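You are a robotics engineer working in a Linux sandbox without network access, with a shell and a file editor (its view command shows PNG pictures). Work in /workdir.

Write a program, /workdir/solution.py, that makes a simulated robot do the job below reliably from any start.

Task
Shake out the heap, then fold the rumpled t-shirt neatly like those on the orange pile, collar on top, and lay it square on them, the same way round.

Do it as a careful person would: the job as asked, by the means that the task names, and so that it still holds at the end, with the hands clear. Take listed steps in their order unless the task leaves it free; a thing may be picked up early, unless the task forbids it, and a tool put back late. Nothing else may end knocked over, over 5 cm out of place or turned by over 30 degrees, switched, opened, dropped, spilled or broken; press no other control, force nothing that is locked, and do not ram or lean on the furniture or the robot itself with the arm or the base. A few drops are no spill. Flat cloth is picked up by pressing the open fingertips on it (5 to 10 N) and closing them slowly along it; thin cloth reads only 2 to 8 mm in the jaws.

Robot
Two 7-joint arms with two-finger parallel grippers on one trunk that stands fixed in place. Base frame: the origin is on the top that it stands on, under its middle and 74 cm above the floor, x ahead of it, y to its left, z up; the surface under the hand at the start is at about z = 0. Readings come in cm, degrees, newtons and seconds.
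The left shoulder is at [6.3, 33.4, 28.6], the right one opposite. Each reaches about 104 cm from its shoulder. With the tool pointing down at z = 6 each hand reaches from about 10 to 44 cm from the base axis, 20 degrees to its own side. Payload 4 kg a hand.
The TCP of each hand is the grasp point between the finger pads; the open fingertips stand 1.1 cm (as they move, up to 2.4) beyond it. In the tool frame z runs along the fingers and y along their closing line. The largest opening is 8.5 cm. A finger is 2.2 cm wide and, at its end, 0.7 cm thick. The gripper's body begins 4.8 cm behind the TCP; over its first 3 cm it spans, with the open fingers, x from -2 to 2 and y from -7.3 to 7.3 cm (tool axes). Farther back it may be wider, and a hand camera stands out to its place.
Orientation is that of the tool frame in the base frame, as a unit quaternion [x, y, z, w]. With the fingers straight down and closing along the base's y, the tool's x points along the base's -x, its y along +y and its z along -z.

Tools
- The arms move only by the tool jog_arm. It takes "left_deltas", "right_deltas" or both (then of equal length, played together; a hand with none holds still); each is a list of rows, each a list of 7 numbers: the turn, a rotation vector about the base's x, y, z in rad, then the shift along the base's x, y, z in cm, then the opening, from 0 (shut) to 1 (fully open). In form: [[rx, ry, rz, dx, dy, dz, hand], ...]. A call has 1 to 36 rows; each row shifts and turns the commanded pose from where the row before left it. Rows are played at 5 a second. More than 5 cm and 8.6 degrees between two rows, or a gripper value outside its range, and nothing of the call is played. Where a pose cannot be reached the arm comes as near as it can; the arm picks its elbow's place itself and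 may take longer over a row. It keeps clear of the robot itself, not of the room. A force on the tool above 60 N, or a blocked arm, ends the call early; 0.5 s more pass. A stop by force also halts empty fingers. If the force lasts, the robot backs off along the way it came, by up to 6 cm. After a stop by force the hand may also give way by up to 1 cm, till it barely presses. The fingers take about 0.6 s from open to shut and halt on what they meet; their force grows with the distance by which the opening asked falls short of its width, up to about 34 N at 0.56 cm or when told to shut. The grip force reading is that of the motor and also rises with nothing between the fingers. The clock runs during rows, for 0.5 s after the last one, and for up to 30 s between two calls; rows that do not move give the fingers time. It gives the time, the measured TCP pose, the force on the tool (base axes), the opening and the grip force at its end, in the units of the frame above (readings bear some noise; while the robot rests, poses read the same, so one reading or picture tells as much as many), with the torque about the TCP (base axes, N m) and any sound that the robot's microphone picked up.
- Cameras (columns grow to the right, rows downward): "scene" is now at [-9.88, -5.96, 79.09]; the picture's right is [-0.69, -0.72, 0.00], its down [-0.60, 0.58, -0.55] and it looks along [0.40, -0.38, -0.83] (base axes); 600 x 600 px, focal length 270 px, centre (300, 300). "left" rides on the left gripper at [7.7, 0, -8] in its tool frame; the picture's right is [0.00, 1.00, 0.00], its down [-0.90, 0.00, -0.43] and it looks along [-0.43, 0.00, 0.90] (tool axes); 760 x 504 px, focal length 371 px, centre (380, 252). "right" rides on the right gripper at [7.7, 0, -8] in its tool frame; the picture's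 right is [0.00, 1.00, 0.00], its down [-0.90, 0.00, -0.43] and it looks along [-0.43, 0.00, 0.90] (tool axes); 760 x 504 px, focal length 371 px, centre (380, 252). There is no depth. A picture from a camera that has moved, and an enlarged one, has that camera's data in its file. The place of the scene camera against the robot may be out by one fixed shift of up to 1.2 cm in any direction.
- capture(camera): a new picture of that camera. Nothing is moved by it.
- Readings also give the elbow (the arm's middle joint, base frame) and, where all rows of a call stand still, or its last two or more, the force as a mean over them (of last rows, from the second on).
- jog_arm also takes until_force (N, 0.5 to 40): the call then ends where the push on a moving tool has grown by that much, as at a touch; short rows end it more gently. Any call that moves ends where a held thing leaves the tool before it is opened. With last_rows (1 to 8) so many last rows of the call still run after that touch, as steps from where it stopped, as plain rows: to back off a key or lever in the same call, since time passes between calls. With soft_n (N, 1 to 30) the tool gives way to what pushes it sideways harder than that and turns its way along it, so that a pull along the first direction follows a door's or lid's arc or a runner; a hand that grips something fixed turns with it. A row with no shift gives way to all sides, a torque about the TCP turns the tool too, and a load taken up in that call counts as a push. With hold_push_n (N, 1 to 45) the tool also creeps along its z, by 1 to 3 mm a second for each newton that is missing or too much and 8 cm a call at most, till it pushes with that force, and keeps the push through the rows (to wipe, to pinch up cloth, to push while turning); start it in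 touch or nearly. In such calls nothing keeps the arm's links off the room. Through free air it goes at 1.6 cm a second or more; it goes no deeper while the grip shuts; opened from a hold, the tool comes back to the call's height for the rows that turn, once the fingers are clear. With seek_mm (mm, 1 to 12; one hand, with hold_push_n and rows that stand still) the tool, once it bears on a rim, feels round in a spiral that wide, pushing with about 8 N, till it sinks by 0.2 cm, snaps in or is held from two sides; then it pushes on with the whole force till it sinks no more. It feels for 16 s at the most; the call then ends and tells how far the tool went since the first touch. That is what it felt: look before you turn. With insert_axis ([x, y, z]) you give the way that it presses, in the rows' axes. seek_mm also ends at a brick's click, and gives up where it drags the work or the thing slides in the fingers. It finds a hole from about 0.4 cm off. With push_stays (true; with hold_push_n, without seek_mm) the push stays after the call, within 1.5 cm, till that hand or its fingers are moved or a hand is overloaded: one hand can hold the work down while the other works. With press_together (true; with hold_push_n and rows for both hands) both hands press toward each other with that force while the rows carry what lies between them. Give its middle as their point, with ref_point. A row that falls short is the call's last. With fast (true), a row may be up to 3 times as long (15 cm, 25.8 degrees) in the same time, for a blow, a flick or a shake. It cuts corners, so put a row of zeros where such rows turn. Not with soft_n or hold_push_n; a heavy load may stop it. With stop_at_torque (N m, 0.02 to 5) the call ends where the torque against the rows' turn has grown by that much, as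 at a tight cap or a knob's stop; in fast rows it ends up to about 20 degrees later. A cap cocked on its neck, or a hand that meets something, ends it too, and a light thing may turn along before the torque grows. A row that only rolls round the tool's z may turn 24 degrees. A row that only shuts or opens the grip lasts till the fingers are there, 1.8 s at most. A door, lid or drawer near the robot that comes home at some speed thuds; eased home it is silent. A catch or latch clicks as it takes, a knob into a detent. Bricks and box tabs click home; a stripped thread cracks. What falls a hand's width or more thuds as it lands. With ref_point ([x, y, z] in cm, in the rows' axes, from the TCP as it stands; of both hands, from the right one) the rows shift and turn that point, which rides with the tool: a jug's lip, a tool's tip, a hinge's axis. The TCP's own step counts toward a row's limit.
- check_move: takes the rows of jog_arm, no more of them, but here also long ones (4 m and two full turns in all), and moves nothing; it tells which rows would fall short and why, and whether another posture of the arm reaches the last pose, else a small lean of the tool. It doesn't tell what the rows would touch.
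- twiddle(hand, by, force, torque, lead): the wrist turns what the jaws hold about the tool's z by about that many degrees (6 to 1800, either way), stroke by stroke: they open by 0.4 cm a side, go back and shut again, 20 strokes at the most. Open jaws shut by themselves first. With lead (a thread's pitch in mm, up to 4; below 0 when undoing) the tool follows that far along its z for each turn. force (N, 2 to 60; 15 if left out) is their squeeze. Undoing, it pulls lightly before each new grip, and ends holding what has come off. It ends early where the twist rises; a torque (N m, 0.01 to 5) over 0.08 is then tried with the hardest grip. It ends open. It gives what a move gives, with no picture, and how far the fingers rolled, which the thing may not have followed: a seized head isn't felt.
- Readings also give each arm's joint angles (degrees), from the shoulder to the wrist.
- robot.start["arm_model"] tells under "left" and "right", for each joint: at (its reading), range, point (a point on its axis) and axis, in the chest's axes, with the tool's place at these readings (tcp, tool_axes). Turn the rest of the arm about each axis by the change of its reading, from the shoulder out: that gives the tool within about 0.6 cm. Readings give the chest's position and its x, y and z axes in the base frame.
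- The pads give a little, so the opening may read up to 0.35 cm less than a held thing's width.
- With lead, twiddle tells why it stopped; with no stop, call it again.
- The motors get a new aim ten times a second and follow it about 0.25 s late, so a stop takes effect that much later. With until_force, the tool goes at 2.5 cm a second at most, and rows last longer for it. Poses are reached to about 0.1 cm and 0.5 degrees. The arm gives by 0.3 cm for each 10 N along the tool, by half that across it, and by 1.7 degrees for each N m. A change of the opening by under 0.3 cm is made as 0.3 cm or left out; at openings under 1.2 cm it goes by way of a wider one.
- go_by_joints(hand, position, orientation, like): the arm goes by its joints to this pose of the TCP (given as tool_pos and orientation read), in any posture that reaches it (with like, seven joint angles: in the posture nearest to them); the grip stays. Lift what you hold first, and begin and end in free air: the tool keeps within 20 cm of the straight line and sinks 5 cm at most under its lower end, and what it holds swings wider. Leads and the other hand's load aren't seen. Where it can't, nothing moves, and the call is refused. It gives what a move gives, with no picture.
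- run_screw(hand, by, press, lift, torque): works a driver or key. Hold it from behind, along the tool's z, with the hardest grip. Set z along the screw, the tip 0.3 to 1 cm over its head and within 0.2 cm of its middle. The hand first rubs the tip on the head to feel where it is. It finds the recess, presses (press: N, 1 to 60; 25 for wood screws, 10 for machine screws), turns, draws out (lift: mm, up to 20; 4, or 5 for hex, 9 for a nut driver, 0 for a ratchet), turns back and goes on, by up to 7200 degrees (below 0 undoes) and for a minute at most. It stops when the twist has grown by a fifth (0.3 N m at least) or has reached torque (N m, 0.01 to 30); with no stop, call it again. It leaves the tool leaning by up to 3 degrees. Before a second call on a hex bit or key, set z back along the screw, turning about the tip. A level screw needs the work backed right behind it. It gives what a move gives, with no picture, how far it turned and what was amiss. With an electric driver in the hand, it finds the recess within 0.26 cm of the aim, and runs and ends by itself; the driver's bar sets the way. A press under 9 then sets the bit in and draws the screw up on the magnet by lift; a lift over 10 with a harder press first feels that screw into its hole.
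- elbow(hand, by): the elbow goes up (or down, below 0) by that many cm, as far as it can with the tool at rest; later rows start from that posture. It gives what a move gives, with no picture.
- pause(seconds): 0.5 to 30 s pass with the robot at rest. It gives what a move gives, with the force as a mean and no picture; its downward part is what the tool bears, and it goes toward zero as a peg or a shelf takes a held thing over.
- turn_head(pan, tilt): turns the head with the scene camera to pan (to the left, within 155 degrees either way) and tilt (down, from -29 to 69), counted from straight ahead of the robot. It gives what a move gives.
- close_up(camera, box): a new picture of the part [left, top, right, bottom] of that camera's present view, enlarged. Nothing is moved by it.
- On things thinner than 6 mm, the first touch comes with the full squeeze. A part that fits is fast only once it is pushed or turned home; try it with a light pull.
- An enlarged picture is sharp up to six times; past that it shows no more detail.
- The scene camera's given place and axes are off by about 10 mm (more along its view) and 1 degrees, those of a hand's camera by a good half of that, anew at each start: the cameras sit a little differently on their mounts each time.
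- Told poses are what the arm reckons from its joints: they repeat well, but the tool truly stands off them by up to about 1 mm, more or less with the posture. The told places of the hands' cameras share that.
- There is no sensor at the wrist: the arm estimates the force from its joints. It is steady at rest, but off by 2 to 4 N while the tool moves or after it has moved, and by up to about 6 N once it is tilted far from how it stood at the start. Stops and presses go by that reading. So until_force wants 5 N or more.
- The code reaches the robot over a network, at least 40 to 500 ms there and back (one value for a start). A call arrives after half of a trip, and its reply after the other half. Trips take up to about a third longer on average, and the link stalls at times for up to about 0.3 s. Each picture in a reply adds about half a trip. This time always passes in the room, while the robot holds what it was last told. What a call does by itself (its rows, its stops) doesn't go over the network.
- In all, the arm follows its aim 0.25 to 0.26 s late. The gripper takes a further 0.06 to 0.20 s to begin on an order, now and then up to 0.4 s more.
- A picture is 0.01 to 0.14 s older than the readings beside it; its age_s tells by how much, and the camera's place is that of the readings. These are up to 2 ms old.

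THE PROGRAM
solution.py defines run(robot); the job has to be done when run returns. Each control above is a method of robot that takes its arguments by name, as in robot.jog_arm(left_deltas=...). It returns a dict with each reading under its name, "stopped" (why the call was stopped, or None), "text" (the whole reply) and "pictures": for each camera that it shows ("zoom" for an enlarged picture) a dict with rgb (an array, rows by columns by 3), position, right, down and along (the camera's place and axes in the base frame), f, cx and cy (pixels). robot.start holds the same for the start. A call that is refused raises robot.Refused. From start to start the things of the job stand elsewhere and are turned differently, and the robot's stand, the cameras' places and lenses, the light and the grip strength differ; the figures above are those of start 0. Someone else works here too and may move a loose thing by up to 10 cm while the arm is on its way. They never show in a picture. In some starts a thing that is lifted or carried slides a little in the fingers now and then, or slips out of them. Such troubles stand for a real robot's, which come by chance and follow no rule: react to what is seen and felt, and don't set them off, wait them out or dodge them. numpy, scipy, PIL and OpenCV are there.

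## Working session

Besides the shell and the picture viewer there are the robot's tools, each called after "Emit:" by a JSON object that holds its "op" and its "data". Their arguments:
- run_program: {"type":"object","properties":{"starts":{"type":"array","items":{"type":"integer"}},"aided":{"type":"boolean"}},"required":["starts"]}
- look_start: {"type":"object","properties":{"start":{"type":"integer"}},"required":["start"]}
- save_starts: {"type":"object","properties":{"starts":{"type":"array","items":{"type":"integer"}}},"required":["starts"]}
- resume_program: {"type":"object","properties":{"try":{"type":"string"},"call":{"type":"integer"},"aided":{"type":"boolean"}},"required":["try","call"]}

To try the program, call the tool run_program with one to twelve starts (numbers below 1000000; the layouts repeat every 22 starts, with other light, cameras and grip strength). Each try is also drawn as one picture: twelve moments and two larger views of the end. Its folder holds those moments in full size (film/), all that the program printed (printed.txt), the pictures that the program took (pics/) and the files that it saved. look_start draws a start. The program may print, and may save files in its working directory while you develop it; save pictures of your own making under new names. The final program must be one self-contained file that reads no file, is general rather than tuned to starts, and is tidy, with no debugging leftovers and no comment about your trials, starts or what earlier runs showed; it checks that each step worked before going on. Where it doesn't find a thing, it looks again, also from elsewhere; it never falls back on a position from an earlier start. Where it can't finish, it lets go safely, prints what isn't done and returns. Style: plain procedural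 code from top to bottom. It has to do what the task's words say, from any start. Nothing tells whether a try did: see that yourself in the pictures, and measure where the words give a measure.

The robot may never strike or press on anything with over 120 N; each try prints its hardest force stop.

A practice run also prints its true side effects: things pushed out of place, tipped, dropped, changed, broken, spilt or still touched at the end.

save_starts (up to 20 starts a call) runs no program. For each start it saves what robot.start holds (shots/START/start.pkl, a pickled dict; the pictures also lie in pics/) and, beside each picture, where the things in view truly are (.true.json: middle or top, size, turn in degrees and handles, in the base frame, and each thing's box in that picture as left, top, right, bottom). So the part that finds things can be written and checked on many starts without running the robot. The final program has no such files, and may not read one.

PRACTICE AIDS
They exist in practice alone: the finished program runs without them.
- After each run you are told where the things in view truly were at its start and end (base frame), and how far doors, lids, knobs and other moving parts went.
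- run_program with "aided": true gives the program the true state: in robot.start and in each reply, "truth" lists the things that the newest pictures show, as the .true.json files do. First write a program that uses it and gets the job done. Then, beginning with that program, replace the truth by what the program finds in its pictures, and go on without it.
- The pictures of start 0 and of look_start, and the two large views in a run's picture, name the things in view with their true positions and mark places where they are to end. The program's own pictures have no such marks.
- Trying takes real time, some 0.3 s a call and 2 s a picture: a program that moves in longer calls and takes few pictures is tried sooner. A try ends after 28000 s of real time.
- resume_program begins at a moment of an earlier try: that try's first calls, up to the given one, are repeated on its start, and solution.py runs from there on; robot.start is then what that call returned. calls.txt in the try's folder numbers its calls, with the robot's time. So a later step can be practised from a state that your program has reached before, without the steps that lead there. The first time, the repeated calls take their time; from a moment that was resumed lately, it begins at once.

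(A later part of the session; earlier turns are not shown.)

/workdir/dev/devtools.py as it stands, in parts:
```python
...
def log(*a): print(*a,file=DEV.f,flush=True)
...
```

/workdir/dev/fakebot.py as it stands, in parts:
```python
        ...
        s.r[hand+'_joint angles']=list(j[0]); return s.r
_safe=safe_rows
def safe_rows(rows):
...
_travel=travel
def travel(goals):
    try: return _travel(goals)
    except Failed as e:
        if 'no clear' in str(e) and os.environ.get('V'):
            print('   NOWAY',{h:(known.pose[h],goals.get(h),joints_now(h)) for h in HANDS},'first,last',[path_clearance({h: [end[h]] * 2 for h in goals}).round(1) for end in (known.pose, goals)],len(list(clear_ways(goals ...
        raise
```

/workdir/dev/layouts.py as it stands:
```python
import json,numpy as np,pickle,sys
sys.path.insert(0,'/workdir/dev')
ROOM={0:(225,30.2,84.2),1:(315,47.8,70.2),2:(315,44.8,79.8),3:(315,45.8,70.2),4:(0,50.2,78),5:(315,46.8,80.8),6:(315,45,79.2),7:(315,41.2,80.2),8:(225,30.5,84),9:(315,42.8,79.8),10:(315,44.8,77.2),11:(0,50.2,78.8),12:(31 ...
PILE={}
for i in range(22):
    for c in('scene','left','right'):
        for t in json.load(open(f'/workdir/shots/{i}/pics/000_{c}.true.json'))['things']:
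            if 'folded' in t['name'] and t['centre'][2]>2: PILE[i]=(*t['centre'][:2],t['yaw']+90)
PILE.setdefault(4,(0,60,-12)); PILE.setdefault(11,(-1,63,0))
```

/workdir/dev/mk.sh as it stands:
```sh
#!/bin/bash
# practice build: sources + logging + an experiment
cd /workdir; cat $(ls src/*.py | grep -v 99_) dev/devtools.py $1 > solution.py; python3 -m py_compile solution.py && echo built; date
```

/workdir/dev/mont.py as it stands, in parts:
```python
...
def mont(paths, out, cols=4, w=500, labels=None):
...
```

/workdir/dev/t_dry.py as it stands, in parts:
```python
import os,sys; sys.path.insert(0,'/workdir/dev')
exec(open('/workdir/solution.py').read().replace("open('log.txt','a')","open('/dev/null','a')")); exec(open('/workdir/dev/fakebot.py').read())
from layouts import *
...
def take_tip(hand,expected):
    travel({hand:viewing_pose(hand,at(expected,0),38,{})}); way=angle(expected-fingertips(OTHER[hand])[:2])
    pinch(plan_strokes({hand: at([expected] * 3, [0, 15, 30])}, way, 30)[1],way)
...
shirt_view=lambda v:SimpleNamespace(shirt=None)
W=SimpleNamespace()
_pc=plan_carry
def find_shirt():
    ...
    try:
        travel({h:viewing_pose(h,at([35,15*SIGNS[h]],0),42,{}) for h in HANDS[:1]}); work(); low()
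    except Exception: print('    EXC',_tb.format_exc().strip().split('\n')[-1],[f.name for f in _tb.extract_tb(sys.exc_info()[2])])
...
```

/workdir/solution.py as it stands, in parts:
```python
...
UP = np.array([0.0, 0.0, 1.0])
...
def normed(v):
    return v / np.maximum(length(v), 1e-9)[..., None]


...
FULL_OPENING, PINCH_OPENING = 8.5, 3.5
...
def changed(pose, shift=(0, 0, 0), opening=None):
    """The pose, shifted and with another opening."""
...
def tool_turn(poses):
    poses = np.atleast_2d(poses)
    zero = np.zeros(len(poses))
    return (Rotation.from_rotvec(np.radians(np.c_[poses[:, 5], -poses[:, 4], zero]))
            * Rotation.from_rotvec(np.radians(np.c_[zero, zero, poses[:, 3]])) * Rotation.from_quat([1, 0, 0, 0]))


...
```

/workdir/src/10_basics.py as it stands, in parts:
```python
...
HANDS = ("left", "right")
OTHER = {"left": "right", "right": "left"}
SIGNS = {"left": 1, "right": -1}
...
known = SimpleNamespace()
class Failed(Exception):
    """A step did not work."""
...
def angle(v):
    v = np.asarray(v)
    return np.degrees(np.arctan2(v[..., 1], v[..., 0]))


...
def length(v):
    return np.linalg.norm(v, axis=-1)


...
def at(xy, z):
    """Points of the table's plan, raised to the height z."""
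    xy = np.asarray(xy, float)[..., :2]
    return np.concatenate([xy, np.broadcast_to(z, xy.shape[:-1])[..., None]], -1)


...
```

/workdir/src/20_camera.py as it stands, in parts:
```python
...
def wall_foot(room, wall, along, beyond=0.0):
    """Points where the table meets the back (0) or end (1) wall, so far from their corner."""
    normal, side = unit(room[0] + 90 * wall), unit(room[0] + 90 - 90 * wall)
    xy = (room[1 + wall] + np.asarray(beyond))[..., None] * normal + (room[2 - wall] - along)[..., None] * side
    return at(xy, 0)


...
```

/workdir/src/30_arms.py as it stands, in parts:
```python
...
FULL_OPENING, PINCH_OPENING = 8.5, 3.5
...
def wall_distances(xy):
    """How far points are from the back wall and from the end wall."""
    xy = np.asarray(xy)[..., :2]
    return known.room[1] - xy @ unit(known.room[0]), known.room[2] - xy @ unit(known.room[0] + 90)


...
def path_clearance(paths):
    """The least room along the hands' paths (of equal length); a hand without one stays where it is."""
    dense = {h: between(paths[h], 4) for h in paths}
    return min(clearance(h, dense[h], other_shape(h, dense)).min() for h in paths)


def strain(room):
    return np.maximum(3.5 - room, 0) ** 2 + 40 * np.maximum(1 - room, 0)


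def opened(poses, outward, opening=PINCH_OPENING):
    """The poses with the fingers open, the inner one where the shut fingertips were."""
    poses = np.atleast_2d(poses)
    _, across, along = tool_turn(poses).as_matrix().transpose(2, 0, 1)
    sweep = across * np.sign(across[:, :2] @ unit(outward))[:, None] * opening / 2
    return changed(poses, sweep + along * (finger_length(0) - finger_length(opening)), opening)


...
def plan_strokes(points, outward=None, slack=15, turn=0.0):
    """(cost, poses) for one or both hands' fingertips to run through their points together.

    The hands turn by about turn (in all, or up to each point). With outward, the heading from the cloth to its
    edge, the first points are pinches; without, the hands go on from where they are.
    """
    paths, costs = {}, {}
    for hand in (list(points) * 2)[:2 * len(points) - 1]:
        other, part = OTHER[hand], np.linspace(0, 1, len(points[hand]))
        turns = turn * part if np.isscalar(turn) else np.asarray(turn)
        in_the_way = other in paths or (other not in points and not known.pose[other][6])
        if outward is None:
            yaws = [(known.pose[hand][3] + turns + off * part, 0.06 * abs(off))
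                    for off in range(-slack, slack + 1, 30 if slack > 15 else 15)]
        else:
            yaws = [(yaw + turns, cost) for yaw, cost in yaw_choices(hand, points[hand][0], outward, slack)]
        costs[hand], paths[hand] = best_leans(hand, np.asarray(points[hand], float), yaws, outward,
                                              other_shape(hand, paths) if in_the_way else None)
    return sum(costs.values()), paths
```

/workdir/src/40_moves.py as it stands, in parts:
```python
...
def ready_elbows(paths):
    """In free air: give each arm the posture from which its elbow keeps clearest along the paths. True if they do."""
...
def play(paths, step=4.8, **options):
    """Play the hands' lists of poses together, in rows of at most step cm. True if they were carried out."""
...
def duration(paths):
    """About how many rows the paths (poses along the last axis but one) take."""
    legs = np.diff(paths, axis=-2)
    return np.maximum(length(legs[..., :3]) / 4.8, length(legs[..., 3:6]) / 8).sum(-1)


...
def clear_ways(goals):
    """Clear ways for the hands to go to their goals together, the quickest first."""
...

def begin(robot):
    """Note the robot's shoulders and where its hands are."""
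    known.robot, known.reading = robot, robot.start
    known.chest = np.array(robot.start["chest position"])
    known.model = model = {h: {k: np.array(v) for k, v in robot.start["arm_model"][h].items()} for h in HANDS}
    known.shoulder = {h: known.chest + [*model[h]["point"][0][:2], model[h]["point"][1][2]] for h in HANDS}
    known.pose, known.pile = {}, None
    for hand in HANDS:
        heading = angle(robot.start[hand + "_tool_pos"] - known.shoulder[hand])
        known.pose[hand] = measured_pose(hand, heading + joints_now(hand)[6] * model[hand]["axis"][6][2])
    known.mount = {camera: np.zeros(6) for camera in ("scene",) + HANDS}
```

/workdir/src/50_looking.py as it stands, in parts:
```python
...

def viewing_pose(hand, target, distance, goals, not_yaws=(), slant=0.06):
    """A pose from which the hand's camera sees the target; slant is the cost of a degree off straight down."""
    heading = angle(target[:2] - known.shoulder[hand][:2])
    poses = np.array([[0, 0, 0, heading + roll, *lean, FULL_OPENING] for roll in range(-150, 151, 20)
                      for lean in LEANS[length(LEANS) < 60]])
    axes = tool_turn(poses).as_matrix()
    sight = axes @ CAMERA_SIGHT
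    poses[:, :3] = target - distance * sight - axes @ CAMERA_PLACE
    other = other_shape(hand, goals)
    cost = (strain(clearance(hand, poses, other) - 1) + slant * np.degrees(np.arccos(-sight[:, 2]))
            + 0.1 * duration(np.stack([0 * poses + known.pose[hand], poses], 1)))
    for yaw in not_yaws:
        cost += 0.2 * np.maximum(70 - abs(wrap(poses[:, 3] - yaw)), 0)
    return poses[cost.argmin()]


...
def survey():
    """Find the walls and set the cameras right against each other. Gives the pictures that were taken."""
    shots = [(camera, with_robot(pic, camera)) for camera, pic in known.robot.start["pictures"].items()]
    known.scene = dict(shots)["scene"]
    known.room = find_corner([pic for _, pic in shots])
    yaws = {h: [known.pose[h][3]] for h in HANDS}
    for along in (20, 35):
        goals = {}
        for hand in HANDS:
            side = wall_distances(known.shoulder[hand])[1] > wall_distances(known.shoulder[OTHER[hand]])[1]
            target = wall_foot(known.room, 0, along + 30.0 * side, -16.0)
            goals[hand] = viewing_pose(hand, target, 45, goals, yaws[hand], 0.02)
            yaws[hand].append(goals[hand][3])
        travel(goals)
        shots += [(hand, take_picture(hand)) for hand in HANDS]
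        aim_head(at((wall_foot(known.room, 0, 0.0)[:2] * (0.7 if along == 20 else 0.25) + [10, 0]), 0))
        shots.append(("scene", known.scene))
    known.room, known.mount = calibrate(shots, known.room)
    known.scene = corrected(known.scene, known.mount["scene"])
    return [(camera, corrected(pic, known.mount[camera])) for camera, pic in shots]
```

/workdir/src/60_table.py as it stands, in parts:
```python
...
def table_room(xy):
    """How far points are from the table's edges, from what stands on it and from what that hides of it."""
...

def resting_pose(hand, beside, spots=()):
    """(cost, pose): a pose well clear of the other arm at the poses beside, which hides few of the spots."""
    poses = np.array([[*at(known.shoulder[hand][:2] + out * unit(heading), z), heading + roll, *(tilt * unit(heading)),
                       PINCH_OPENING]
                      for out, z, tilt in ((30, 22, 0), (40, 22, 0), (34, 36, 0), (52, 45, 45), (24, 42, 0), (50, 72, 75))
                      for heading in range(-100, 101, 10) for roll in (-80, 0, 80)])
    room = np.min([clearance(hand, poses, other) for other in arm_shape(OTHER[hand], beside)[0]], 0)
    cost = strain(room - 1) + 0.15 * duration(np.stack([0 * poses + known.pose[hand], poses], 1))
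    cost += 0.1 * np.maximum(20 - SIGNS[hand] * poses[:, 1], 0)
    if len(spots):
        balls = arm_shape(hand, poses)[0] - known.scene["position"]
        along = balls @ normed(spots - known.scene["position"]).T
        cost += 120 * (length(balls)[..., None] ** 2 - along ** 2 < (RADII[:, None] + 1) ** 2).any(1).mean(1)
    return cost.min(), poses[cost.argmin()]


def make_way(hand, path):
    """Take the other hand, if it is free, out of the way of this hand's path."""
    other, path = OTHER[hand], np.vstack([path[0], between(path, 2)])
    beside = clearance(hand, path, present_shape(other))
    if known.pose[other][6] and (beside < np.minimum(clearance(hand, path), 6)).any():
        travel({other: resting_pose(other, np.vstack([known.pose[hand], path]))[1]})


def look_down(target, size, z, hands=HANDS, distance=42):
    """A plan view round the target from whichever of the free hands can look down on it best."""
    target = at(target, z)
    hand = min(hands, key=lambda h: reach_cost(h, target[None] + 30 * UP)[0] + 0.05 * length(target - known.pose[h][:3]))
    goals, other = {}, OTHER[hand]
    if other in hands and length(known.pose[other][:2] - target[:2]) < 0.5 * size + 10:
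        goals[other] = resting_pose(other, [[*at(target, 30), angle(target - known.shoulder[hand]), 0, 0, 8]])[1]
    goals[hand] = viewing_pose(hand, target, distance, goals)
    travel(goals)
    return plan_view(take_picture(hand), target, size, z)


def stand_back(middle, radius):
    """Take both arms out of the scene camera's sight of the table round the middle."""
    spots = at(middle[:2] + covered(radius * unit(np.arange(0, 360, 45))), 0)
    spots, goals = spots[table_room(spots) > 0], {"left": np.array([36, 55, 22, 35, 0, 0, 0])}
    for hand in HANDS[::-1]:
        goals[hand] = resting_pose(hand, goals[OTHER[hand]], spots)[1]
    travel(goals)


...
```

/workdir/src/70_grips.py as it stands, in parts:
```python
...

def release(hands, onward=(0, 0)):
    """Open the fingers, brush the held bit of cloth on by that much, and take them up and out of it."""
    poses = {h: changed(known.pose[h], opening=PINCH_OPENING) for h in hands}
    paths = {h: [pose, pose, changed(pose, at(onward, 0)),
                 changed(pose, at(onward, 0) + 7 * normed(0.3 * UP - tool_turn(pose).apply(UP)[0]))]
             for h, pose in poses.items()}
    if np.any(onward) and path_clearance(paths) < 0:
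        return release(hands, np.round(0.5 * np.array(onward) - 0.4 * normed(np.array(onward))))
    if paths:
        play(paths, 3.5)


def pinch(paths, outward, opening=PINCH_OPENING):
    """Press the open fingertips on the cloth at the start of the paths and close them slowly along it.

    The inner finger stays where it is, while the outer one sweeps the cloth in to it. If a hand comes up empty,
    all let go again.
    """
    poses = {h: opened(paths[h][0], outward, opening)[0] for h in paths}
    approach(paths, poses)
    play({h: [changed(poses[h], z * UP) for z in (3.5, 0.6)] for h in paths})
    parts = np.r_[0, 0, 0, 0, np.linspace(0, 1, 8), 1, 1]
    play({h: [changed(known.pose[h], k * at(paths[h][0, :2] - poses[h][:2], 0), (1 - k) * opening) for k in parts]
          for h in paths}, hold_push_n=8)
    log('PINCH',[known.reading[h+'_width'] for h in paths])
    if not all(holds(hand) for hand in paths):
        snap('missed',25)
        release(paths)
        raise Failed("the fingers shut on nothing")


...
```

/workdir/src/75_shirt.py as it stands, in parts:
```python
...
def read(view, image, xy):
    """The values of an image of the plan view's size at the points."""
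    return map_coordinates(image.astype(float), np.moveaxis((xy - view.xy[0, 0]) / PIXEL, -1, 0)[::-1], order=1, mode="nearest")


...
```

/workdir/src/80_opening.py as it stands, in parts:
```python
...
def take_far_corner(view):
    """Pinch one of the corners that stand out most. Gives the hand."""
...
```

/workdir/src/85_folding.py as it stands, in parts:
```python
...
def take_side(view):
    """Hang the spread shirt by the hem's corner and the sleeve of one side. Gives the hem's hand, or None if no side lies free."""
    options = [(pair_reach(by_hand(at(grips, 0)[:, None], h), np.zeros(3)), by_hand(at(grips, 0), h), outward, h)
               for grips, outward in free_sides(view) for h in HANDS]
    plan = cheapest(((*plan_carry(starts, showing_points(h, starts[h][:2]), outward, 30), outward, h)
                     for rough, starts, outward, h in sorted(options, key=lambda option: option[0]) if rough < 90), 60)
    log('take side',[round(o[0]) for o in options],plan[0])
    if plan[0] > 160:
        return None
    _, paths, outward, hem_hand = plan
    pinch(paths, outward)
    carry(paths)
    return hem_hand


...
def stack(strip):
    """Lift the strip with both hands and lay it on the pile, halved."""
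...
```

```bash
cd /workdir; python3 - <<'EOF'
def sub(f,a,b):
    s=open(f).read(); assert a in s,(f,a); open(f,'w').write(s.replace(a,b))
f='/workdir/src/40_moves.py'
s=open(f).read(); i=s.index('def travel(goals)'); j=s.index('def begin(')
s=s[:i]+'''def went(goals):
    """Bring hands to their goal poses through free air: together if they can, else one after the other. True if so."""
    for way in islice(clear_ways(goals), 4):
        if ready_elbows(way):
            if not play(way):
                raise Failed("a hand was held up on its way")
            return True
    for hand in HANDS if len(goals) == 2 else ():
        if path_clearance({hand: [goals[hand]] * 2}) > 0 and went({hand: goals[hand]}):
            return went({OTHER[hand]: goals[OTHER[hand]]})
    return False


def travel(*options):
    """Bring hands to the first of the sets of goals to which there is a clear way."""
    if not any(went(goals) for goals in options):
        raise Failed("no clear way for the hands")


def best_poses(poses, cost, count=4):
    """The few poses that cost least and differ from each other."""
    best, cost = [], cost.copy()
    for _ in range(count):
        best.append(poses[cost.argmin()])
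        cost[duration(np.stack([0 * poses + best[-1], poses], 1)) < 4] = np.inf
    return best


'''+s[j:]
open(f,'w').write(s)
f='/workdir/src/50_looking.py'
sub(f,'''def viewing_pose(hand, target, distance, goals, not_yaws=(), slant=0.06):
    """A pose from which''','''def viewing_poses(hand, target, distance, goals, not_yaws=(), slant=0.06):
    """Poses from which''')
sub(f,"    return poses[cost.argmin()]\n","    return best_poses(poses, cost)\n")
sub(f,'''        goals = {}
        for hand in HANDS:
            side = wall_distances(known.shoulder[hand])[1] > wall_distances(known.shoulder[OTHER[hand]])[1]
            target = wall_foot(known.room, 0, along + 30.0 * side, -16.0)
            goals[hand] = viewing_pose(hand, target, 45, goals, yaws[hand], 0.02)
            yaws[hand].append(goals[hand][3])
        travel(goals)
''','''        options = {}
        for hand in HANDS:
            side = wall_distances(known.shoulder[hand])[1] > wall_distances(known.shoulder[OTHER[hand]])[1]
            target = wall_foot(known.room, 0, along + 30.0 * side, -16.0)
            options[hand] = viewing_poses(hand, target, 45, {h: o[0] for h, o in options.items()}, yaws[hand], 0.02)
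        travel(*(dict(zip(options, poses)) for poses in zip(*options.values())))
        yaws = {h: yaws[h] + [known.pose[h][3]] for h in HANDS}
''')
f='/workdir/src/60_table.py'
sub(f,'''def resting_pose(hand, beside, spots=()):
    """(cost, pose): a pose well clear of the other arm at the poses beside, which hides few of the spots."""''','''def resting_poses(hand, beside, spots=()):
    """Poses well clear of the other arm at the poses beside, which hide few of the spots."""''')
sub(f,"    return cost.min(), poses[cost.argmin()]\n","    return best_poses(poses, cost)\n")
sub(f,"        travel({other: resting_pose(other, np.vstack([known.pose[hand], path]))[1]})\n","        travel(*({other: pose} for pose in resting_poses(other, np.vstack([known.pose[hand], path]))))\n")
sub(f,'''    goals, other = {}, OTHER[hand]
    if other in hands and length(known.pose[other][:2] - target[:2]) < 0.5 * size + 10:
        goals[other] = resting_pose(other, [[*at(target, 30), angle(target - known.shoulder[hand]), 0, 0, 8]])[1]
    goals[hand] = viewing_pose(hand, target, distance, goals)
    travel(goals)
''','''    other, asides = OTHER[hand], [{}]
    if other in hands and length(known.pose[other][:2] - target[:2]) < 0.5 * size + 10:
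        above = [[*at(target, 30), angle(target - known.shoulder[hand]), 0, 0, FULL_OPENING]]
        asides = [{other: pose} for pose in resting_poses(other, above)[:3]] + asides
    travel(*({**aside, hand: pose} for aside in asides for pose in viewing_poses(hand, target, distance, aside)[:5 - len(asides)]))
''')
sub(f,'''    spots, goals = spots[table_room(spots) > 0], {"left": np.array([36, 55, 22, 35, 0, 0, 0])}
    for hand in HANDS[::-1]:
        goals[hand] = resting_pose(hand, goals[OTHER[hand]], spots)[1]
    travel(goals)
''','''    spots = spots[table_room(spots) > 0]
    rights = resting_poses("right", [[36, 55, 22, 35, 0, 0, 0]], spots)
    lefts = resting_poses("left", rights[0], spots)
    travel(*({"left": left, "right": right} for left, right in zip(lefts, rights)))
''')
sub('/workdir/src/30_arms.py',"    return sum(costs.values()), paths","    return sum(costs.values()) + strain(path_clearance(paths) + 1), paths\n\n")
f='/workdir/src/85_folding.py'
sub(f,"    if plan[0] > 160:\n","    if plan[0] > 130 or path_clearance({h: opened(path[[0, 0]], plan[2]) for h, path in plan[1].items()}) < 0.3:\n")
s=open('/workdir/dev/fakebot.py').read(); open('/workdir/dev/fakebot.py','w').write(s[:s.index('_safe=safe_rows')])
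s=open('/workdir/dev/t_dry.py').read().replace("viewing_pose(hand,at(expected,0),38,{})","viewing_poses(hand,at(expected,0),38,{})[0]").replace("viewing_pose(h,at([35,15*SIGNS[h]],0),42,{})","viewing_poses(h,at([35,15*SIGNS[h]],0),42,{})[0]").replace("W=SimpleNamespace()","W=SimpleNamespace()\ndef take_far_corner(v): raise SystemError('no side')")
open('/workdir/dev/t_dry.py','w').write(s)
EOF
bash dev/mk.sh dev/e5.py; export OMP_NUM_THREADS=1; python3 dev/t_dry.py 0.0 0.1 1.0 2.1 3.2 3.3 5.1 8.1 8.2 > /tmp/a.txt 2>&1 & python3 dev/t_dry.py 6.1 7.0 7.3 13.1 17.0 20.1 14.1 18.2 9.0 > /tmp/b.txt 2>&1; wait; cat /tmp/a.txt /tmp/b.txt | cut -c1-300
```

```text
built
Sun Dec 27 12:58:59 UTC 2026
0.0: spread 30 | take 26 | Z-1l 90 | D 35 [54. -4. 90.] | stack 1 13 | cpu 15.1 sim 150.0 resets 2
0.1: spread 30 | take 26 | Z1l 33 | D 27 [ 20. -14. 200.] | stack 1 73 | LOW -0.4 left [ 21. -40.   3.] | cpu 15.8 sim 149.7 resets 1
1.0: spread 26 | take 10 | Z-1l 29 | D 12 [ 14.  -0. 290.] | stack 1 20 | cpu 13.9 sim 139.5 resets 0
2.1: spread 21 | take 10 | Z1l 26 | D 11 [ 36.  26. 160.] | stack 1 33 | cpu 15.9 sim 144.1 resets 2
3.2: spread 32 | LOW -1.6 right [ 8.  3. 27.] | take 169 |     EXC SystemError: no side ['<module>', 'work', 'take_far_corner']
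cpu 8.8 sim 60.7 resets 0
3.3: spread 32 | LOW -1.6 right [ 8.  3. 27.] | take 169 |     EXC SystemError: no side ['<module>', 'work', 'take_far_corner']
cpu 7.2 sim 60.7 resets 0
5.1: spread 20 | take 10 | Z1l 21 | LOW -2.2 right [12. 20. 10.] | D 44 [ 16.  -5. 310.] | stack 2 38 | FAILED an arm would come too near something ['stack', 'release', 'play', 'safe_rows'] | LOW 0.2 right [43. 32.  8.] |     EXC SystemError: loop ['<module>', 'work', 'find_shirt']
cpu 18.5 sim 157.5 resets 4
8.1: spread 29 | take 34 | Z1r 27 | D 28 [ 55.  -4. 100.] | stack 1 9 | cpu 16.4 sim 147.1 resets 2
8.2: spread 29 | take 34 | Z-1r 36 | D 30 [53. -6. 80.] | stack 1 13 | cpu 17.4 sim 148.9 resets 1
6.1: spread 23 | LOW -0.1 right [10.  3. 32.] | take 11 | Z1l 22 | D 81 [ 21. -16. 320.] | stack 2 56 | cpu 24.2 sim 170.7 resets 7
7.0: spread 28 | take 16 | Z-1l 26 | LOW -0.1 left [50. 15.  4.] | D 64 [ 12.  18. 270.] | stack 1 18 | cpu 16.3 sim 164.6 resets 6
7.3: spread 28 | take 40 | Z1l 32 | D 92 [ 14.   6. 290.] | stack 1 25 | cpu 22.6 sim 161.6 resets 4
13.1: spread 24 | LOW 0.2 right [ 8.  5. 34.] | take 10 | Z1l 28 | D 36 [ 22. -16. 330.] | stack 2 47 | cpu 16.6 sim 158.6 resets 5
17.0: spread 24 | LOW 0.2 right [ 8.  5. 34.] | take 11 | Z-1l 29 | D 21 [ 12.  18. 250.] | stack 1 12 | cpu 15.8 sim 138.3 resets 0
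20.1: spread 31 | take 42 | Z1l 23 | D 47 [ 22. -16. 330.] | stack 2 53 | cpu 16.5 sim 167.0 resets 6
14.1: spread 126 | spread 173 | spread 1270 | spread 27 | take 26 | Z1r 33 | D 38 [ 58. -48.  60.] | stack 1 25 | cpu 15.7 sim 152.9 resets 3
18.2: spread 70 | spread 39 | LOW -1.5 left [ 5. -9. 29.] | take 32 | Z-1r 29 | D 38 [ 55.  -4. 100.] | stack 1 11 | cpu 15.4 sim 156.7 resets 3
9.0: spread 26 | take 11 | Z-1l 24 | D 52 [ 10.  14. 270.] | stack 1 11 | cpu 20.1 sim 152.5 resets 3
```

```bash
cd /workdir; python3 - <<'EOF'
f='/workdir/src/70_grips.py'
s=open(f).read(); i=s.index('def release('); j=s.index('def pinch(')
s=s[:i]+'''def release(hands, onward=(0, 0)):
    """Open the fingers, brush the held bit of cloth on by that much, and take them up and out of it."""
    options = []
    for part, rise in ((1, 0.3), (1, 3), (0.5, 0.3), (0.5, 3), (0, 0.3), (0, 3)) if hands else ():
        paths = {}
        for hand in hands:
            _, across, along = tool_turn(known.pose[hand]).as_matrix()[0].T
            pose = changed(known.pose[hand], abs(across[2]) * PINCH_OPENING / 2 * UP, PINCH_OPENING)
            brushed = changed(pose, part * at(onward, 0))
            paths[hand] = [pose, pose, brushed, changed(brushed, 7 * normed(rise * UP - along))]
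        options.append((min(path_clearance(paths), 0.5), paths))
    if options:
        play(max(options, key=lambda option: option[0])[1], 3.5)


'''+s[j:]
open(f,'w').write(s)
EOF
sed -i 's/^WALL=.*/WALL=3500/' dev/e5.py; bash dev/mk.sh dev/e5.py; export OMP_NUM_THREADS=1; python3 dev/t_dry.py 5.1 0.0 | cut -c1-300; python3 -m pyflakes solution.py 2>&1 | head
```

```text
built
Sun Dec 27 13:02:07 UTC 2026
5.1: spread 20 | take 10 | Z1l 21 | LOW -2.2 right [12. 20. 10.] | D 44 [ 16.  -5. 310.] | stack 2 38 | cpu 16.5 sim 168.9 resets 7
0.0: spread 30 | take 26 | Z-1l 90 | D 35 [54. -4. 90.] | stack 1 13 | cpu 14.9 sim 150.0 resets 2
python3.13: No module named pyflakes
```

Emit:
{"op": "run_program", "data": {"starts": [0,8,1,2,3,5,6,7,9,13,17,20], "aided": true}}

```text
start 0: the program ran to its end; ended at 310 s after 140 calls; force stops 0; side effects: none; picture: runs/014_start0/film.png
truly, at the start (base frame, cm): orange club t-shirt middle [36.0, -47.5, 3.5], its own corners (two of the hem, then the upper outer ends) [[42.5, -42.9, 0.2], [37.7, -49.0, 0.1], [28.6, -40.8, 0.1], [45.2, -49.5, 0.3]], the middle of its top edge [25.5, -49.1, 0.2], 17% lying open; folded orange t-shirt middle [49.7, -25.7, 3.1], turned 142.0 degrees; folded orange t-shirt middle [49.5, -27.3, 1.0], turned 139.0 degrees
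truly, at the end (base frame, cm): orange club t-shirt middle [49.4, -28.2, 5.1], its own corners (two of the hem, then the upper outer ends) [[51.6, -42.4, 2.3], [34.9, -28.8, 3.5], [40.3, -31.9, 5.2], [51.5, -38.0, 5.5]], the middle of its top edge [41.6, -37.1, 4.2], 34% lying open; folded orange t-shirt middle [50.2, -26.9, 3.1], turned 146.0 degrees; folded orange t-shirt middle [49.5, -27.2, 1.0], turned 139.0 degrees

start 8: the program ran to its end; ended at 325 s after 152 calls; force stops 0; side effects: none; picture: runs/014_start8/film.png
truly, at the start (base frame, cm): orange club t-shirt middle [32.1, -58.3, 3.5], its own corners (two of the hem, then the upper outer ends) [[37.8, -52.6, 0.2], [34.1, -59.4, 0.1], [23.7, -52.8, 0.1], [41.5, -58.7, 0.3]], the middle of its top edge [22.0, -61.5, 0.2], 17% lying open; folded orange t-shirt middle [54.9, -25.0, 3.1], turned 114.0 degrees; folded orange t-shirt middle [54.3, -25.8, 1.0], turned 111.0 degrees
truly, at the end (base frame, cm): orange club t-shirt middle [54.9, -29.1, 5.2], its own corners (two of the hem, then the upper outer ends) [[48.0, -38.8, 2.2], [48.2, -23.6, 5.2], [50.0, -27.2, 4.9], [47.8, -40.0, 0.7]], the middle of its top edge [43.3, -33.3, 1.5], 33% lying open; folded orange t-shirt middle [54.9, -25.0, 3.1], turned 114.0 degrees; folded orange t-shirt middle [54.3, -25.8, 1.0], turned 111.0 degrees

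start 1: the program ran to its end; ended at 341 s after 148 calls; force stops 0; side effects: none; picture: runs/014_start1/film.png
truly, at the start (base frame, cm): orange club t-shirt middle [52.2, 8.1, 3.5], its own corners (two of the hem, then the upper outer ends) [[46.7, 14.0, 0.2], [53.4, 10.0, 0.1], [46.4, -0.1, 0.1], [53.0, 17.5, 0.3]], the middle of its top edge [55.1, -2.1, 0.2], 17% lying open; folded orange t-shirt middle [32.7, 38.8, 3.1], turned -131.0 degrees; folded orange t-shirt middle [34.1, 38.5, 1.0], turned -133.0 degrees
truly, at the end (base frame, cm): orange club t-shirt middle [34.3, 38.1, 5.5], its own corners (two of the hem, then the upper outer ends) [[46.5, 36.7, 2.4], [27.4, 30.9, 4.3], [33.8, 29.7, 4.4], [43.0, 30.3, 3.8]], the middle of its top edge [45.6, 31.3, 4.1], 33% lying open

start 2: the program ran to its end; ended at 297 s after 171 calls; force stops 0; side effects: club tee is still touched; picture: runs/014_start2/film.png
truly, at the start (base frame, cm): orange club t-shirt middle [57.6, 15.0, 3.5], its own corners (two of the hem, then the upper outer ends) [[51.5, 20.2, 0.2], [58.6, 17.1, 0.1], [52.9, 6.1, 0.1], [57.2, 24.4, 0.3]], the middle of its top edge [61.8, 5.2, 0.2], 17% lying open; folded orange t-shirt middle [37.1, 38.1, 3.1], turned -140.0 degrees; folded orange t-shirt middle [37.7, 37.3, 1.0], turned -142.0 degrees
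truly, at the end (base frame, cm): orange club t-shirt middle [66.2, 26.4, 12.3], its own corners (two of the hem, then the upper outer ends) [[66.4, 23.6, 0.2], [64.5, 28.5, 7.8], [72.0, 24.0, 3.2], [57.3, 26.2, 0.1]], the middle of its top edge [74.2, 23.5, 5.0], 11% lying open; folded orange t-shirt middle [37.1, 38.1, 3.1], turned -140.0 degrees; folded orange t-shirt middle [37.7, 37.3, 1.0], turned -142.0 degrees

start 3: the program ran to its end; ended at 348 s after 159 calls; force stops 0; side effects: none; picture: runs/014_start3/film.png
truly, at the start (base frame, cm): orange club t-shirt middle [53.3, 9.1, 3.5], its own corners (two of the hem, then the upper outer ends) [[49.1, 16.0, 0.2], [54.9, 10.8, 0.1], [46.2, 2.1, 0.1], [55.8, 18.2, 0.3]], the middle of its top edge [54.3, -1.4, 0.2], 17% lying open; folded orange t-shirt middle [34.2, 40.8, 3.1], turned -130.0 degrees; folded orange t-shirt middle [35.7, 40.5, 1.0], turned -132.0 degrees
truly, at the end (base frame, cm): orange club t-shirt middle [33.9, 4.4, 1.1], its own corners (two of the hem, then the upper outer ends) [[51.1, 16.4, 0.2], [53.7, 14.6, 0.5], [25.2, 12.1, 1.0], [24.1, 12.5, 0.2]], the middle of its top edge [16.1, -11.0, 2.0], 44% lying open; folded orange t-shirt middle [34.2, 40.8, 3.1], turned -130.0 degrees; folded orange t-shirt middle [35.7, 40.5, 1.0], turned -132.0 degrees

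start 5: the program ran to its end; ended at 274 s after 162 calls; force stops 0; side effects: club tee is still touched; picture: runs/014_start5/film.png
truly, at the start (base frame, cm): orange club t-shirt middle [56.9, 15.3, 3.5], its own corners (two of the hem, then the upper outer ends) [[52.3, 21.9, 0.2], [58.4, 17.0, 0.1], [50.0, 8.0, 0.1], [59.0, 24.5, 0.3]], the middle of its top edge [58.3, 4.7, 0.2], 17% lying open; folded orange t-shirt middle [39.1, 48.3, 3.1], turned -134.0 degrees; folded orange t-shirt middle [40.0, 48.0, 1.0], turned -137.0 degrees
truly, at the end (base frame, cm): orange club t-shirt middle [61.5, 26.8, 11.9], its own corners (two of the hem, then the upper outer ends) [[57.4, 23.5, 0.2], [59.8, 29.1, 6.2], [65.0, 24.2, 2.0], [54.3, 30.2, 0.1]], the middle of its top edge [69.0, 21.0, 5.3], 12% lying open; folded orange t-shirt middle [39.1, 48.3, 3.1], turned -134.0 degrees; folded orange t-shirt middle [40.0, 48.0, 1.0], turned -137.0 degrees

start 6: the program ran to its end; ended at 330 s after 156 calls; force stops 0; side effects: none; picture: runs/014_start6/film.png
truly, at the start (base frame, cm): orange club t-shirt middle [54.9, 16.0, 3.5], its own corners (two of the hem, then the upper outer ends) [[51.4, 23.2, 0.2], [56.7, 17.5, 0.1], [47.1, 9.8, 0.1], [58.4, 24.8, 0.3]], the middle of its top edge [54.8, 5.4, 0.2], 17% lying open; folded orange t-shirt middle [38.2, 43.5, 3.1], turned -159.0 degrees; folded orange t-shirt middle [39.2, 43.1, 1.0], turned -162.0 degrees
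truly, at the end (base frame, cm): orange club t-shirt middle [43.2, -0.1, 0.7], its own corners (two of the hem, then the upper outer ends) [[40.3, 20.7, 0.5], [70.8, 10.9, 0.3], [36.5, 15.4, 0.1], [39.8, -14.1, 2.3]], the middle of its top edge [28.9, -11.6, 0.2], 51% lying open; folded orange t-shirt middle [39.2, 43.1, 1.0], turned -162.0 degrees; folded orange t-shirt middle [38.2, 43.5, 3.1], turned -159.0 degrees

start 7: the program ran to its end; ended at 321 s after 132 calls; force stops 0; side effects: none; picture: runs/014_start7/film.png
truly, at the start (base frame, cm): orange club t-shirt middle [62.7, 23.1, 3.5], its own corners (two of the hem, then the upper outer ends) [[57.7, 29.5, 0.2], [64.1, 25.0, 0.1], [56.3, 15.4, 0.1], [64.2, 32.5, 0.3]], the middle of its top edge [64.8, 12.7, 0.2], 18% lying open; folded orange t-shirt middle [38.9, 46.0, 3.1], turned -119.0 degrees; folded orange t-shirt middle [40.6, 46.3, 1.0], turned -121.0 degrees
truly, at the end (base frame, cm): orange club t-shirt middle [38.2, 45.4, 5.8], its own corners (two of the hem, then the upper outer ends) [[50.9, 51.0, 4.4], [44.3, 35.0, 5.2], [41.2, 43.6, 5.7], [47.6, 49.0, 4.6]], the middle of its top edge [46.6, 34.9, 3.9], 31% lying open

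start 9: the program ran to its end; ended at 308 s after 129 calls; force stops 0; side effects: none; picture: runs/014_start9/film.png
truly, at the start (base frame, cm): orange club t-shirt middle [62.4, 25.8, 3.5], its own corners (two of the hem, then the upper outer ends) [[56.7, 31.5, 0.2], [63.6, 27.8, 0.1], [56.9, 17.4, 0.1], [62.8, 35.3, 0.3]], the middle of its top edge [65.7, 15.8, 0.2], 17% lying open; folded orange t-shirt middle [33.6, 43.2, 3.1], turned -130.0 degrees; folded orange t-shirt middle [35.0, 42.9, 1.0], turned -133.0 degrees
truly, at the end (base frame, cm): orange club t-shirt middle [45.4, 7.0, 0.7], its own corners (two of the hem, then the upper outer ends) [[42.1, 19.4, 1.6], [72.9, 14.7, 0.3], [39.4, 30.2, 1.3], [34.1, -16.7, 3.3]], the middle of its top edge [27.1, 4.5, 0.2], 60% lying open; folded orange t-shirt middle [35.0, 42.9, 1.0], turned -133.0 degrees; folded orange t-shirt middle [33.6, 43.2, 3.1], turned -130.0 degrees

start 13: the program ran to its end; ended at 280 s after 105 calls; force stops 0; side effects: none; picture: runs/014_start13/film.png
truly, at the start (base frame, cm): orange club t-shirt middle [65.5, 22.8, 3.5], its own corners (two of the hem, then the upper outer ends) [[62.1, 30.2, 0.2], [67.3, 24.3, 0.1], [57.4, 16.8, 0.1], [69.1, 31.5, 0.3]], the middle of its top edge [65.1, 12.2, 0.2], 17% lying open; folded orange t-shirt middle [42.2, 43.3, 3.1], turned -122.0 degrees; folded orange t-shirt middle [43.9, 43.5, 1.0], turned -125.0 degrees
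truly, at the end (base frame, cm): orange club t-shirt middle [42.6, 43.4, 5.5], its own corners (two of the hem, then the upper outer ends) [[52.7, 45.1, 4.6], [46.4, 30.1, 4.3], [27.7, 37.4, 0.1], [44.5, 56.9, 0.1]], the middle of its top edge [50.0, 37.1, 6.7], 30% lying open; folded orange t-shirt middle [42.2, 43.3, 3.1], turned -122.0 degrees; folded orange t-shirt middle [43.9, 43.5, 1.0], turned -125.0 degrees

start 17: the program ran to its end; ended at 296 s after 153 calls; force stops 0; side effects: none; picture: runs/014_start17/film.png
truly, at the start (base frame, cm): orange club t-shirt middle [53.7, 12.6, 3.5], its own corners (two of the hem, then the upper outer ends) [[47.5, 17.8, 0.2], [54.7, 14.6, 0.1], [48.9, 3.7, 0.1], [53.3, 22.0, 0.3]], the middle of its top edge [57.7, 2.8, 0.2], 17% lying open; folded orange t-shirt middle [31.6, 39.7, 3.1], turned -138.0 degrees; folded orange t-shirt middle [32.3, 39.1, 1.0], turned -141.0 degrees
truly, at the end (base frame, cm): orange club t-shirt middle [42.8, -0.6, 1.0], its own corners (two of the hem, then the upper outer ends) [[52.3, 16.7, 0.2], [60.5, 16.5, 0.2], [29.4, 9.6, 0.6], [31.2, -6.1, 0.4]], the middle of its top edge [29.3, -17.0, 2.3], 53% lying open; folded orange t-shirt middle [31.6, 39.7, 3.1], turned -138.0 degrees; folded orange t-shirt middle [32.3, 39.1, 1.0], turned -141.0 degrees

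start 20: the program ran to its end; ended at 338 s after 162 calls; force stops 0; side effects: none; picture: runs/014_start20/film.png
truly, at the start (base frame, cm): orange club t-shirt middle [63.8, 25.9, 3.5], its own corners (two of the hem, then the upper outer ends) [[56.9, 30.2, 0.2], [64.5, 28.1, 0.1], [60.5, 16.5, 0.1], [62.0, 35.2, 0.3]], the middle of its top edge [69.4, 16.9, 0.2], 17% lying open; folded orange t-shirt middle [40.3, 44.4, 3.1], turned -127.0 degrees; folded orange t-shirt middle [41.9, 44.4, 1.0], turned -130.0 degrees
truly, at the end (base frame, cm): orange club t-shirt middle [49.0, 8.5, 1.0], its own corners (two of the hem, then the upper outer ends) [[29.9, 4.8, 0.4], [33.9, -10.9, 0.2], [37.3, 21.2, 0.8], [62.4, 21.6, 0.1]], the middle of its top edge [64.8, 15.6, 0.2], 56% lying open; folded orange t-shirt middle [41.9, 44.4, 1.0], turned -130.0 degrees; folded orange t-shirt middle [40.3, 44.4, 3.1], turned -127.0 degrees
```

```bash
cd /workdir; cat > dev/sum.py <<'EOF'
import sys,re,glob
run=sys.argv[1]
def r1(l): return re.sub(r'(\.\d)\d+',r'\1',re.sub(' +',' ',l.replace('np.float64','').replace('(','').replace(')','').replace("'",'')))
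for d in ([f'/workdir/runs/{run}_start{s}' for s in sys.argv[2:]] or sorted(glob.glob(f'/workdir/runs/{run}_start*'))):
    out=[]; n=0; last=''
    for l in open(d+'/log.txt'):
        l=l.rstrip(); m=re.match(r'\[(\d+) (\w+)',l)
        if m:
            n=m.group(1)
            if 'left the tool' in l: out.append(f'{n}:SLIP')
            elif re.search(r'stopped|out of reach|blocked',l) and m.group(2)!='elbow': out.append(f'{n}:'+re.search(r'(stopped|out of reach|blocked).{0,30}',l).group(0))
            w=re.search(r'wall=\d+/(\d+)',l); wall=w.group(1) if w else wall
        elif l.startswith('PINCH'): out.append('P'+l[6:].replace(' ','').replace('0.','.'))
        elif l.startswith('  File'): out.append(l.split()[-1])
        elif l.startswith('  stretch'):
            if out[-1].startswith('st'): out.pop()
            out.append('st'+'/'.join(l.split()[1:]))
        elif l.startswith('sheet'): out.append(f'{n}:sheet '+l.split()[1])
        elif l.startswith('take side'): out.append('take '+r1(l.split()[-1]))
        elif l.startswith('first fold'): out.append(f'{n}:Z '+' '.join(l.split()[2:5]))
        elif l.startswith('second fold'): out.append(f'{n}:D '+r1(l.split(']',1)[1].split()[0]))
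        elif l.startswith('FAILED'):
            t=f'F {l[7:30]}@'+r1(l.split('[')[-1].split(',')[-3 if l.count(',')>2 else 0])
            if t!=last: out.append(f'{n}:'+t)
            last=t; continue
        elif l.startswith(('stack','!')): out.append(f'{n}:'+r1(l))
    print(d.split('start')[-1],f'({wall}s)',' '.join(out))
EOF
python3 dev/sum.py 014
```

```text
0 (3419s) P[.36] P[.44] st54.0/5.0 51:sheet 0.75 take inf P[.4] P[.24] st54.0/4.5 78:sheet 0.93 take 26.0 P[.52,.24] st40.7/2.5 90:Z -1 right 41 98:! edge [-13. -0.] -7.9 98:D 36 P[.36,.36] 109:! strip [18.1 18. ] {1: 11.0, -1: 6.9} {1: 0.7, -1: 0.2} hem -1.5 False 109:D 26 P[.4,.48] 122:! strip [21.4 19.6] {1: 10.2, -1: 9.5} {1: 2.1, -1: 0.2} hem -1.5 False 126:stack 1 12 P[.24,.24] 140:! done
1 (3693s) P[.48] P[.69] st46.0/3.7 48:sheet 2.33 take inf P[.52] P[.43] st43.4/5.7 74:sheet 2.15 take inf P[.2] P[.43] st53.6/4.5 102:sheet 1.3 take 12.0 P[.28,.28] st43.2/3.2 113:Z -1 left 28 119:! edge [-12.2 0. ] -3.4 119:D 37 P[.48,.52] 130:! strip [18.7 16.9] {1: 12.3, -1: 4.8} {1: 1.2, -1: 0.8} hem -0.9 False 134:stack 1 36 P[.69,.56] 148:! done
13 (3141s) P[.53] P[.36] st51.2/3.9 51:sheet 1.05 take 33.9 P[.48,.31] st38.7/2.6 61:Z -1 right 33 67:! edge [-14. -0.] -9.5 67:D 12 P[.31,.59] 77:! strip [16.4 16.8] {1: 10.6, -1: 6.0} {1: 2.8, -1: 0.4} hem 0.0 False 77:D 13 P[.64,.56] 87:! strip [19.6 18.3] {1: 8.7, -1: 9.6} {1: 3.2, -1: 0.3} hem -0.0 False 91:stack 2 63 P[.56,.53] 105:! done
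17 (3506s) P[.36] P[.43] st53.7/4.6 52:sheet 3.76 take inf P[.43] P[.43] st53.7/4.6 80:sheet 3.91 take inf P[.43] P[.36] st51.0/4.8 106:sheet 3.39 take inf P[.59] P[.26] st51.0/3.7 133:sheet 2.16 take inf 136:out of reach, approached as far as the arm P[.0] 139:F the fingers shut on not@take_far_corner 141:! strip [ 2.8 35.8] {1: 23.9, -1: 6.2} {1: 0.4, -1: 0.3} hem 2.6 False 145:stack 1 326 146:F no clear way for the ha@ pinch 148:! strip [ 2.8 35.8] {1: 23.9, -1: 6.2} {1: 0.4, -1: 0.3} hem 2.7 False 152:stack 1 328 153:! out of wall time
2 (3558s) P[.0] 28:F the fingers shut on not@ take_tip 39:F the shirt's tip was not@shake_out
20 (3849s) P[.4] P[.35] st53.8/3.8 52:sheet 1.69 take inf P[.53] P[.33] st49.7/3.5 79:sheet 1.83 take inf P[.65] P[.33] st51.3/2.6 107:sheet 1.83 take inf P[.35] P[.35] 124:out of reach, approached as far as the arm st36.0/0.3 126:out of reach, approached as far as the arm st46.3/4.0 137:sheet 2.05 take inf P[.35] P[.25] 151:out of reach, approached as far as the arm st48.5/2.7 162:! out of wall time
3 (3872s) P[.65] P[.51] st45.8/4.3 48:sheet 1.64 take inf P[.29] P[.32] st51.5/3.6 76:sheet 2.32 take inf P[.0] 82:F the fingers shut on not@take_far_corner 84:sheet 2.45 take inf P[.21] P[.4] st51.1/3.1 107:SLIP 107:F the shirt slipped from @shake_out P[.68] st46.1/3.7 131:sheet 3.18 take inf P[.4] P[.25] st52.5/2.2 159:! out of wall time
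5 (3194s) 22:F no clear way for the ha@ pinch 33:F the shirt's tip was not@shake_out
6 (3896s) P[.44] P[.44] st53.8/5.6 52:sheet 1.42 take inf P[.4] P[.4] st46.0/3.8 76:sheet 1.77 take inf P[.68] P[.36] st53.7/7.0 104:sheet 1.51 take inf P[.51] P[.36] st53.9/4.1 132:sheet 1.54 take inf P[.68] P[.32] st51.2/4.9 156:! out of wall time
7 (3439s) P[.44] P[.28] st53.9/4.3 52:sheet 2.36 take inf P[.24] P[.28] st54.0/3.7 80:sheet 1.27 take 11.7 P[.48,.32] st42.9/6.7 91:Z 1 left 35 98:! edge [11.5 -0. ] 4.4 98:D 162 P[.32,.6] 112:! strip [19.6 17.4] {1: 6.5, -1: 11.1} {1: 0.5, -1: 1.4} hem 0.3 False 117:stack 1 118 P[.24,.64] 132:! done
8 (3508s) P[.35] P[.55] st48.3/5.6 51:sheet 1.62 take inf P[.48] P[.24] st54.0/3.5 78:sheet 1.33 take inf P[.29] P[.24] st59.0/5.8 108:sheet 0.51 take 27.9 P[.48,.24] st40.6/4.2 118:Z -1 right 37 124:! edge [-11.8 -0. ] -4.2 124:D 23 P[.59,.64] 134:! strip [18. 17.1] {1: 11.9, -1: 5.2} {1: 1.5, -1: 0.4} hem 1.1 False 138:stack 1 62 P[.33,.59] 152:! done
9 (3711s) P[.45] P[.33] st51.4/3.6 52:sheet 2.35 take inf P[.53] P[.45] st51.1/3.6 78:sheet 1.89 take inf P[.33] P[.4] st51.3/3.2 105:sheet 1.64 take inf P[.28] P[.35] st50.4/2.3 129:! out of wall time
```

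```bash
cd /workdir/runs; cat > /workdir/dev/m.py <<'EOF'
# m.py RUN cols width pattern[,pattern] [starts]: montage of debug pictures
import sys,glob,re; sys.path.insert(0,'/workdir/dev'); from mont import mont
run,cols,w,pat=sys.argv[1:5]; fs=[]
for d in ([f'/workdir/runs/{run}_start{s}' for s in sys.argv[5:]] or sorted(glob.glob(f'/workdir/runs/{run}_start*'))):
    fs+=[f for f in sorted(glob.glob(d+'/dbg_*.png')) if f.split('_')[-1][:-4] in pat.split(',')]
mont(fs,'/workdir/view/m.png',int(cols),int(w),[f.split('start')[-1].replace('/dbg_',' ')[:-4] for f in fs]); print(len(fs))
EOF
python3 /workdir/dev/m.py 014 5 390 stripclose,over,down,endclose,end
```

```text
27
```

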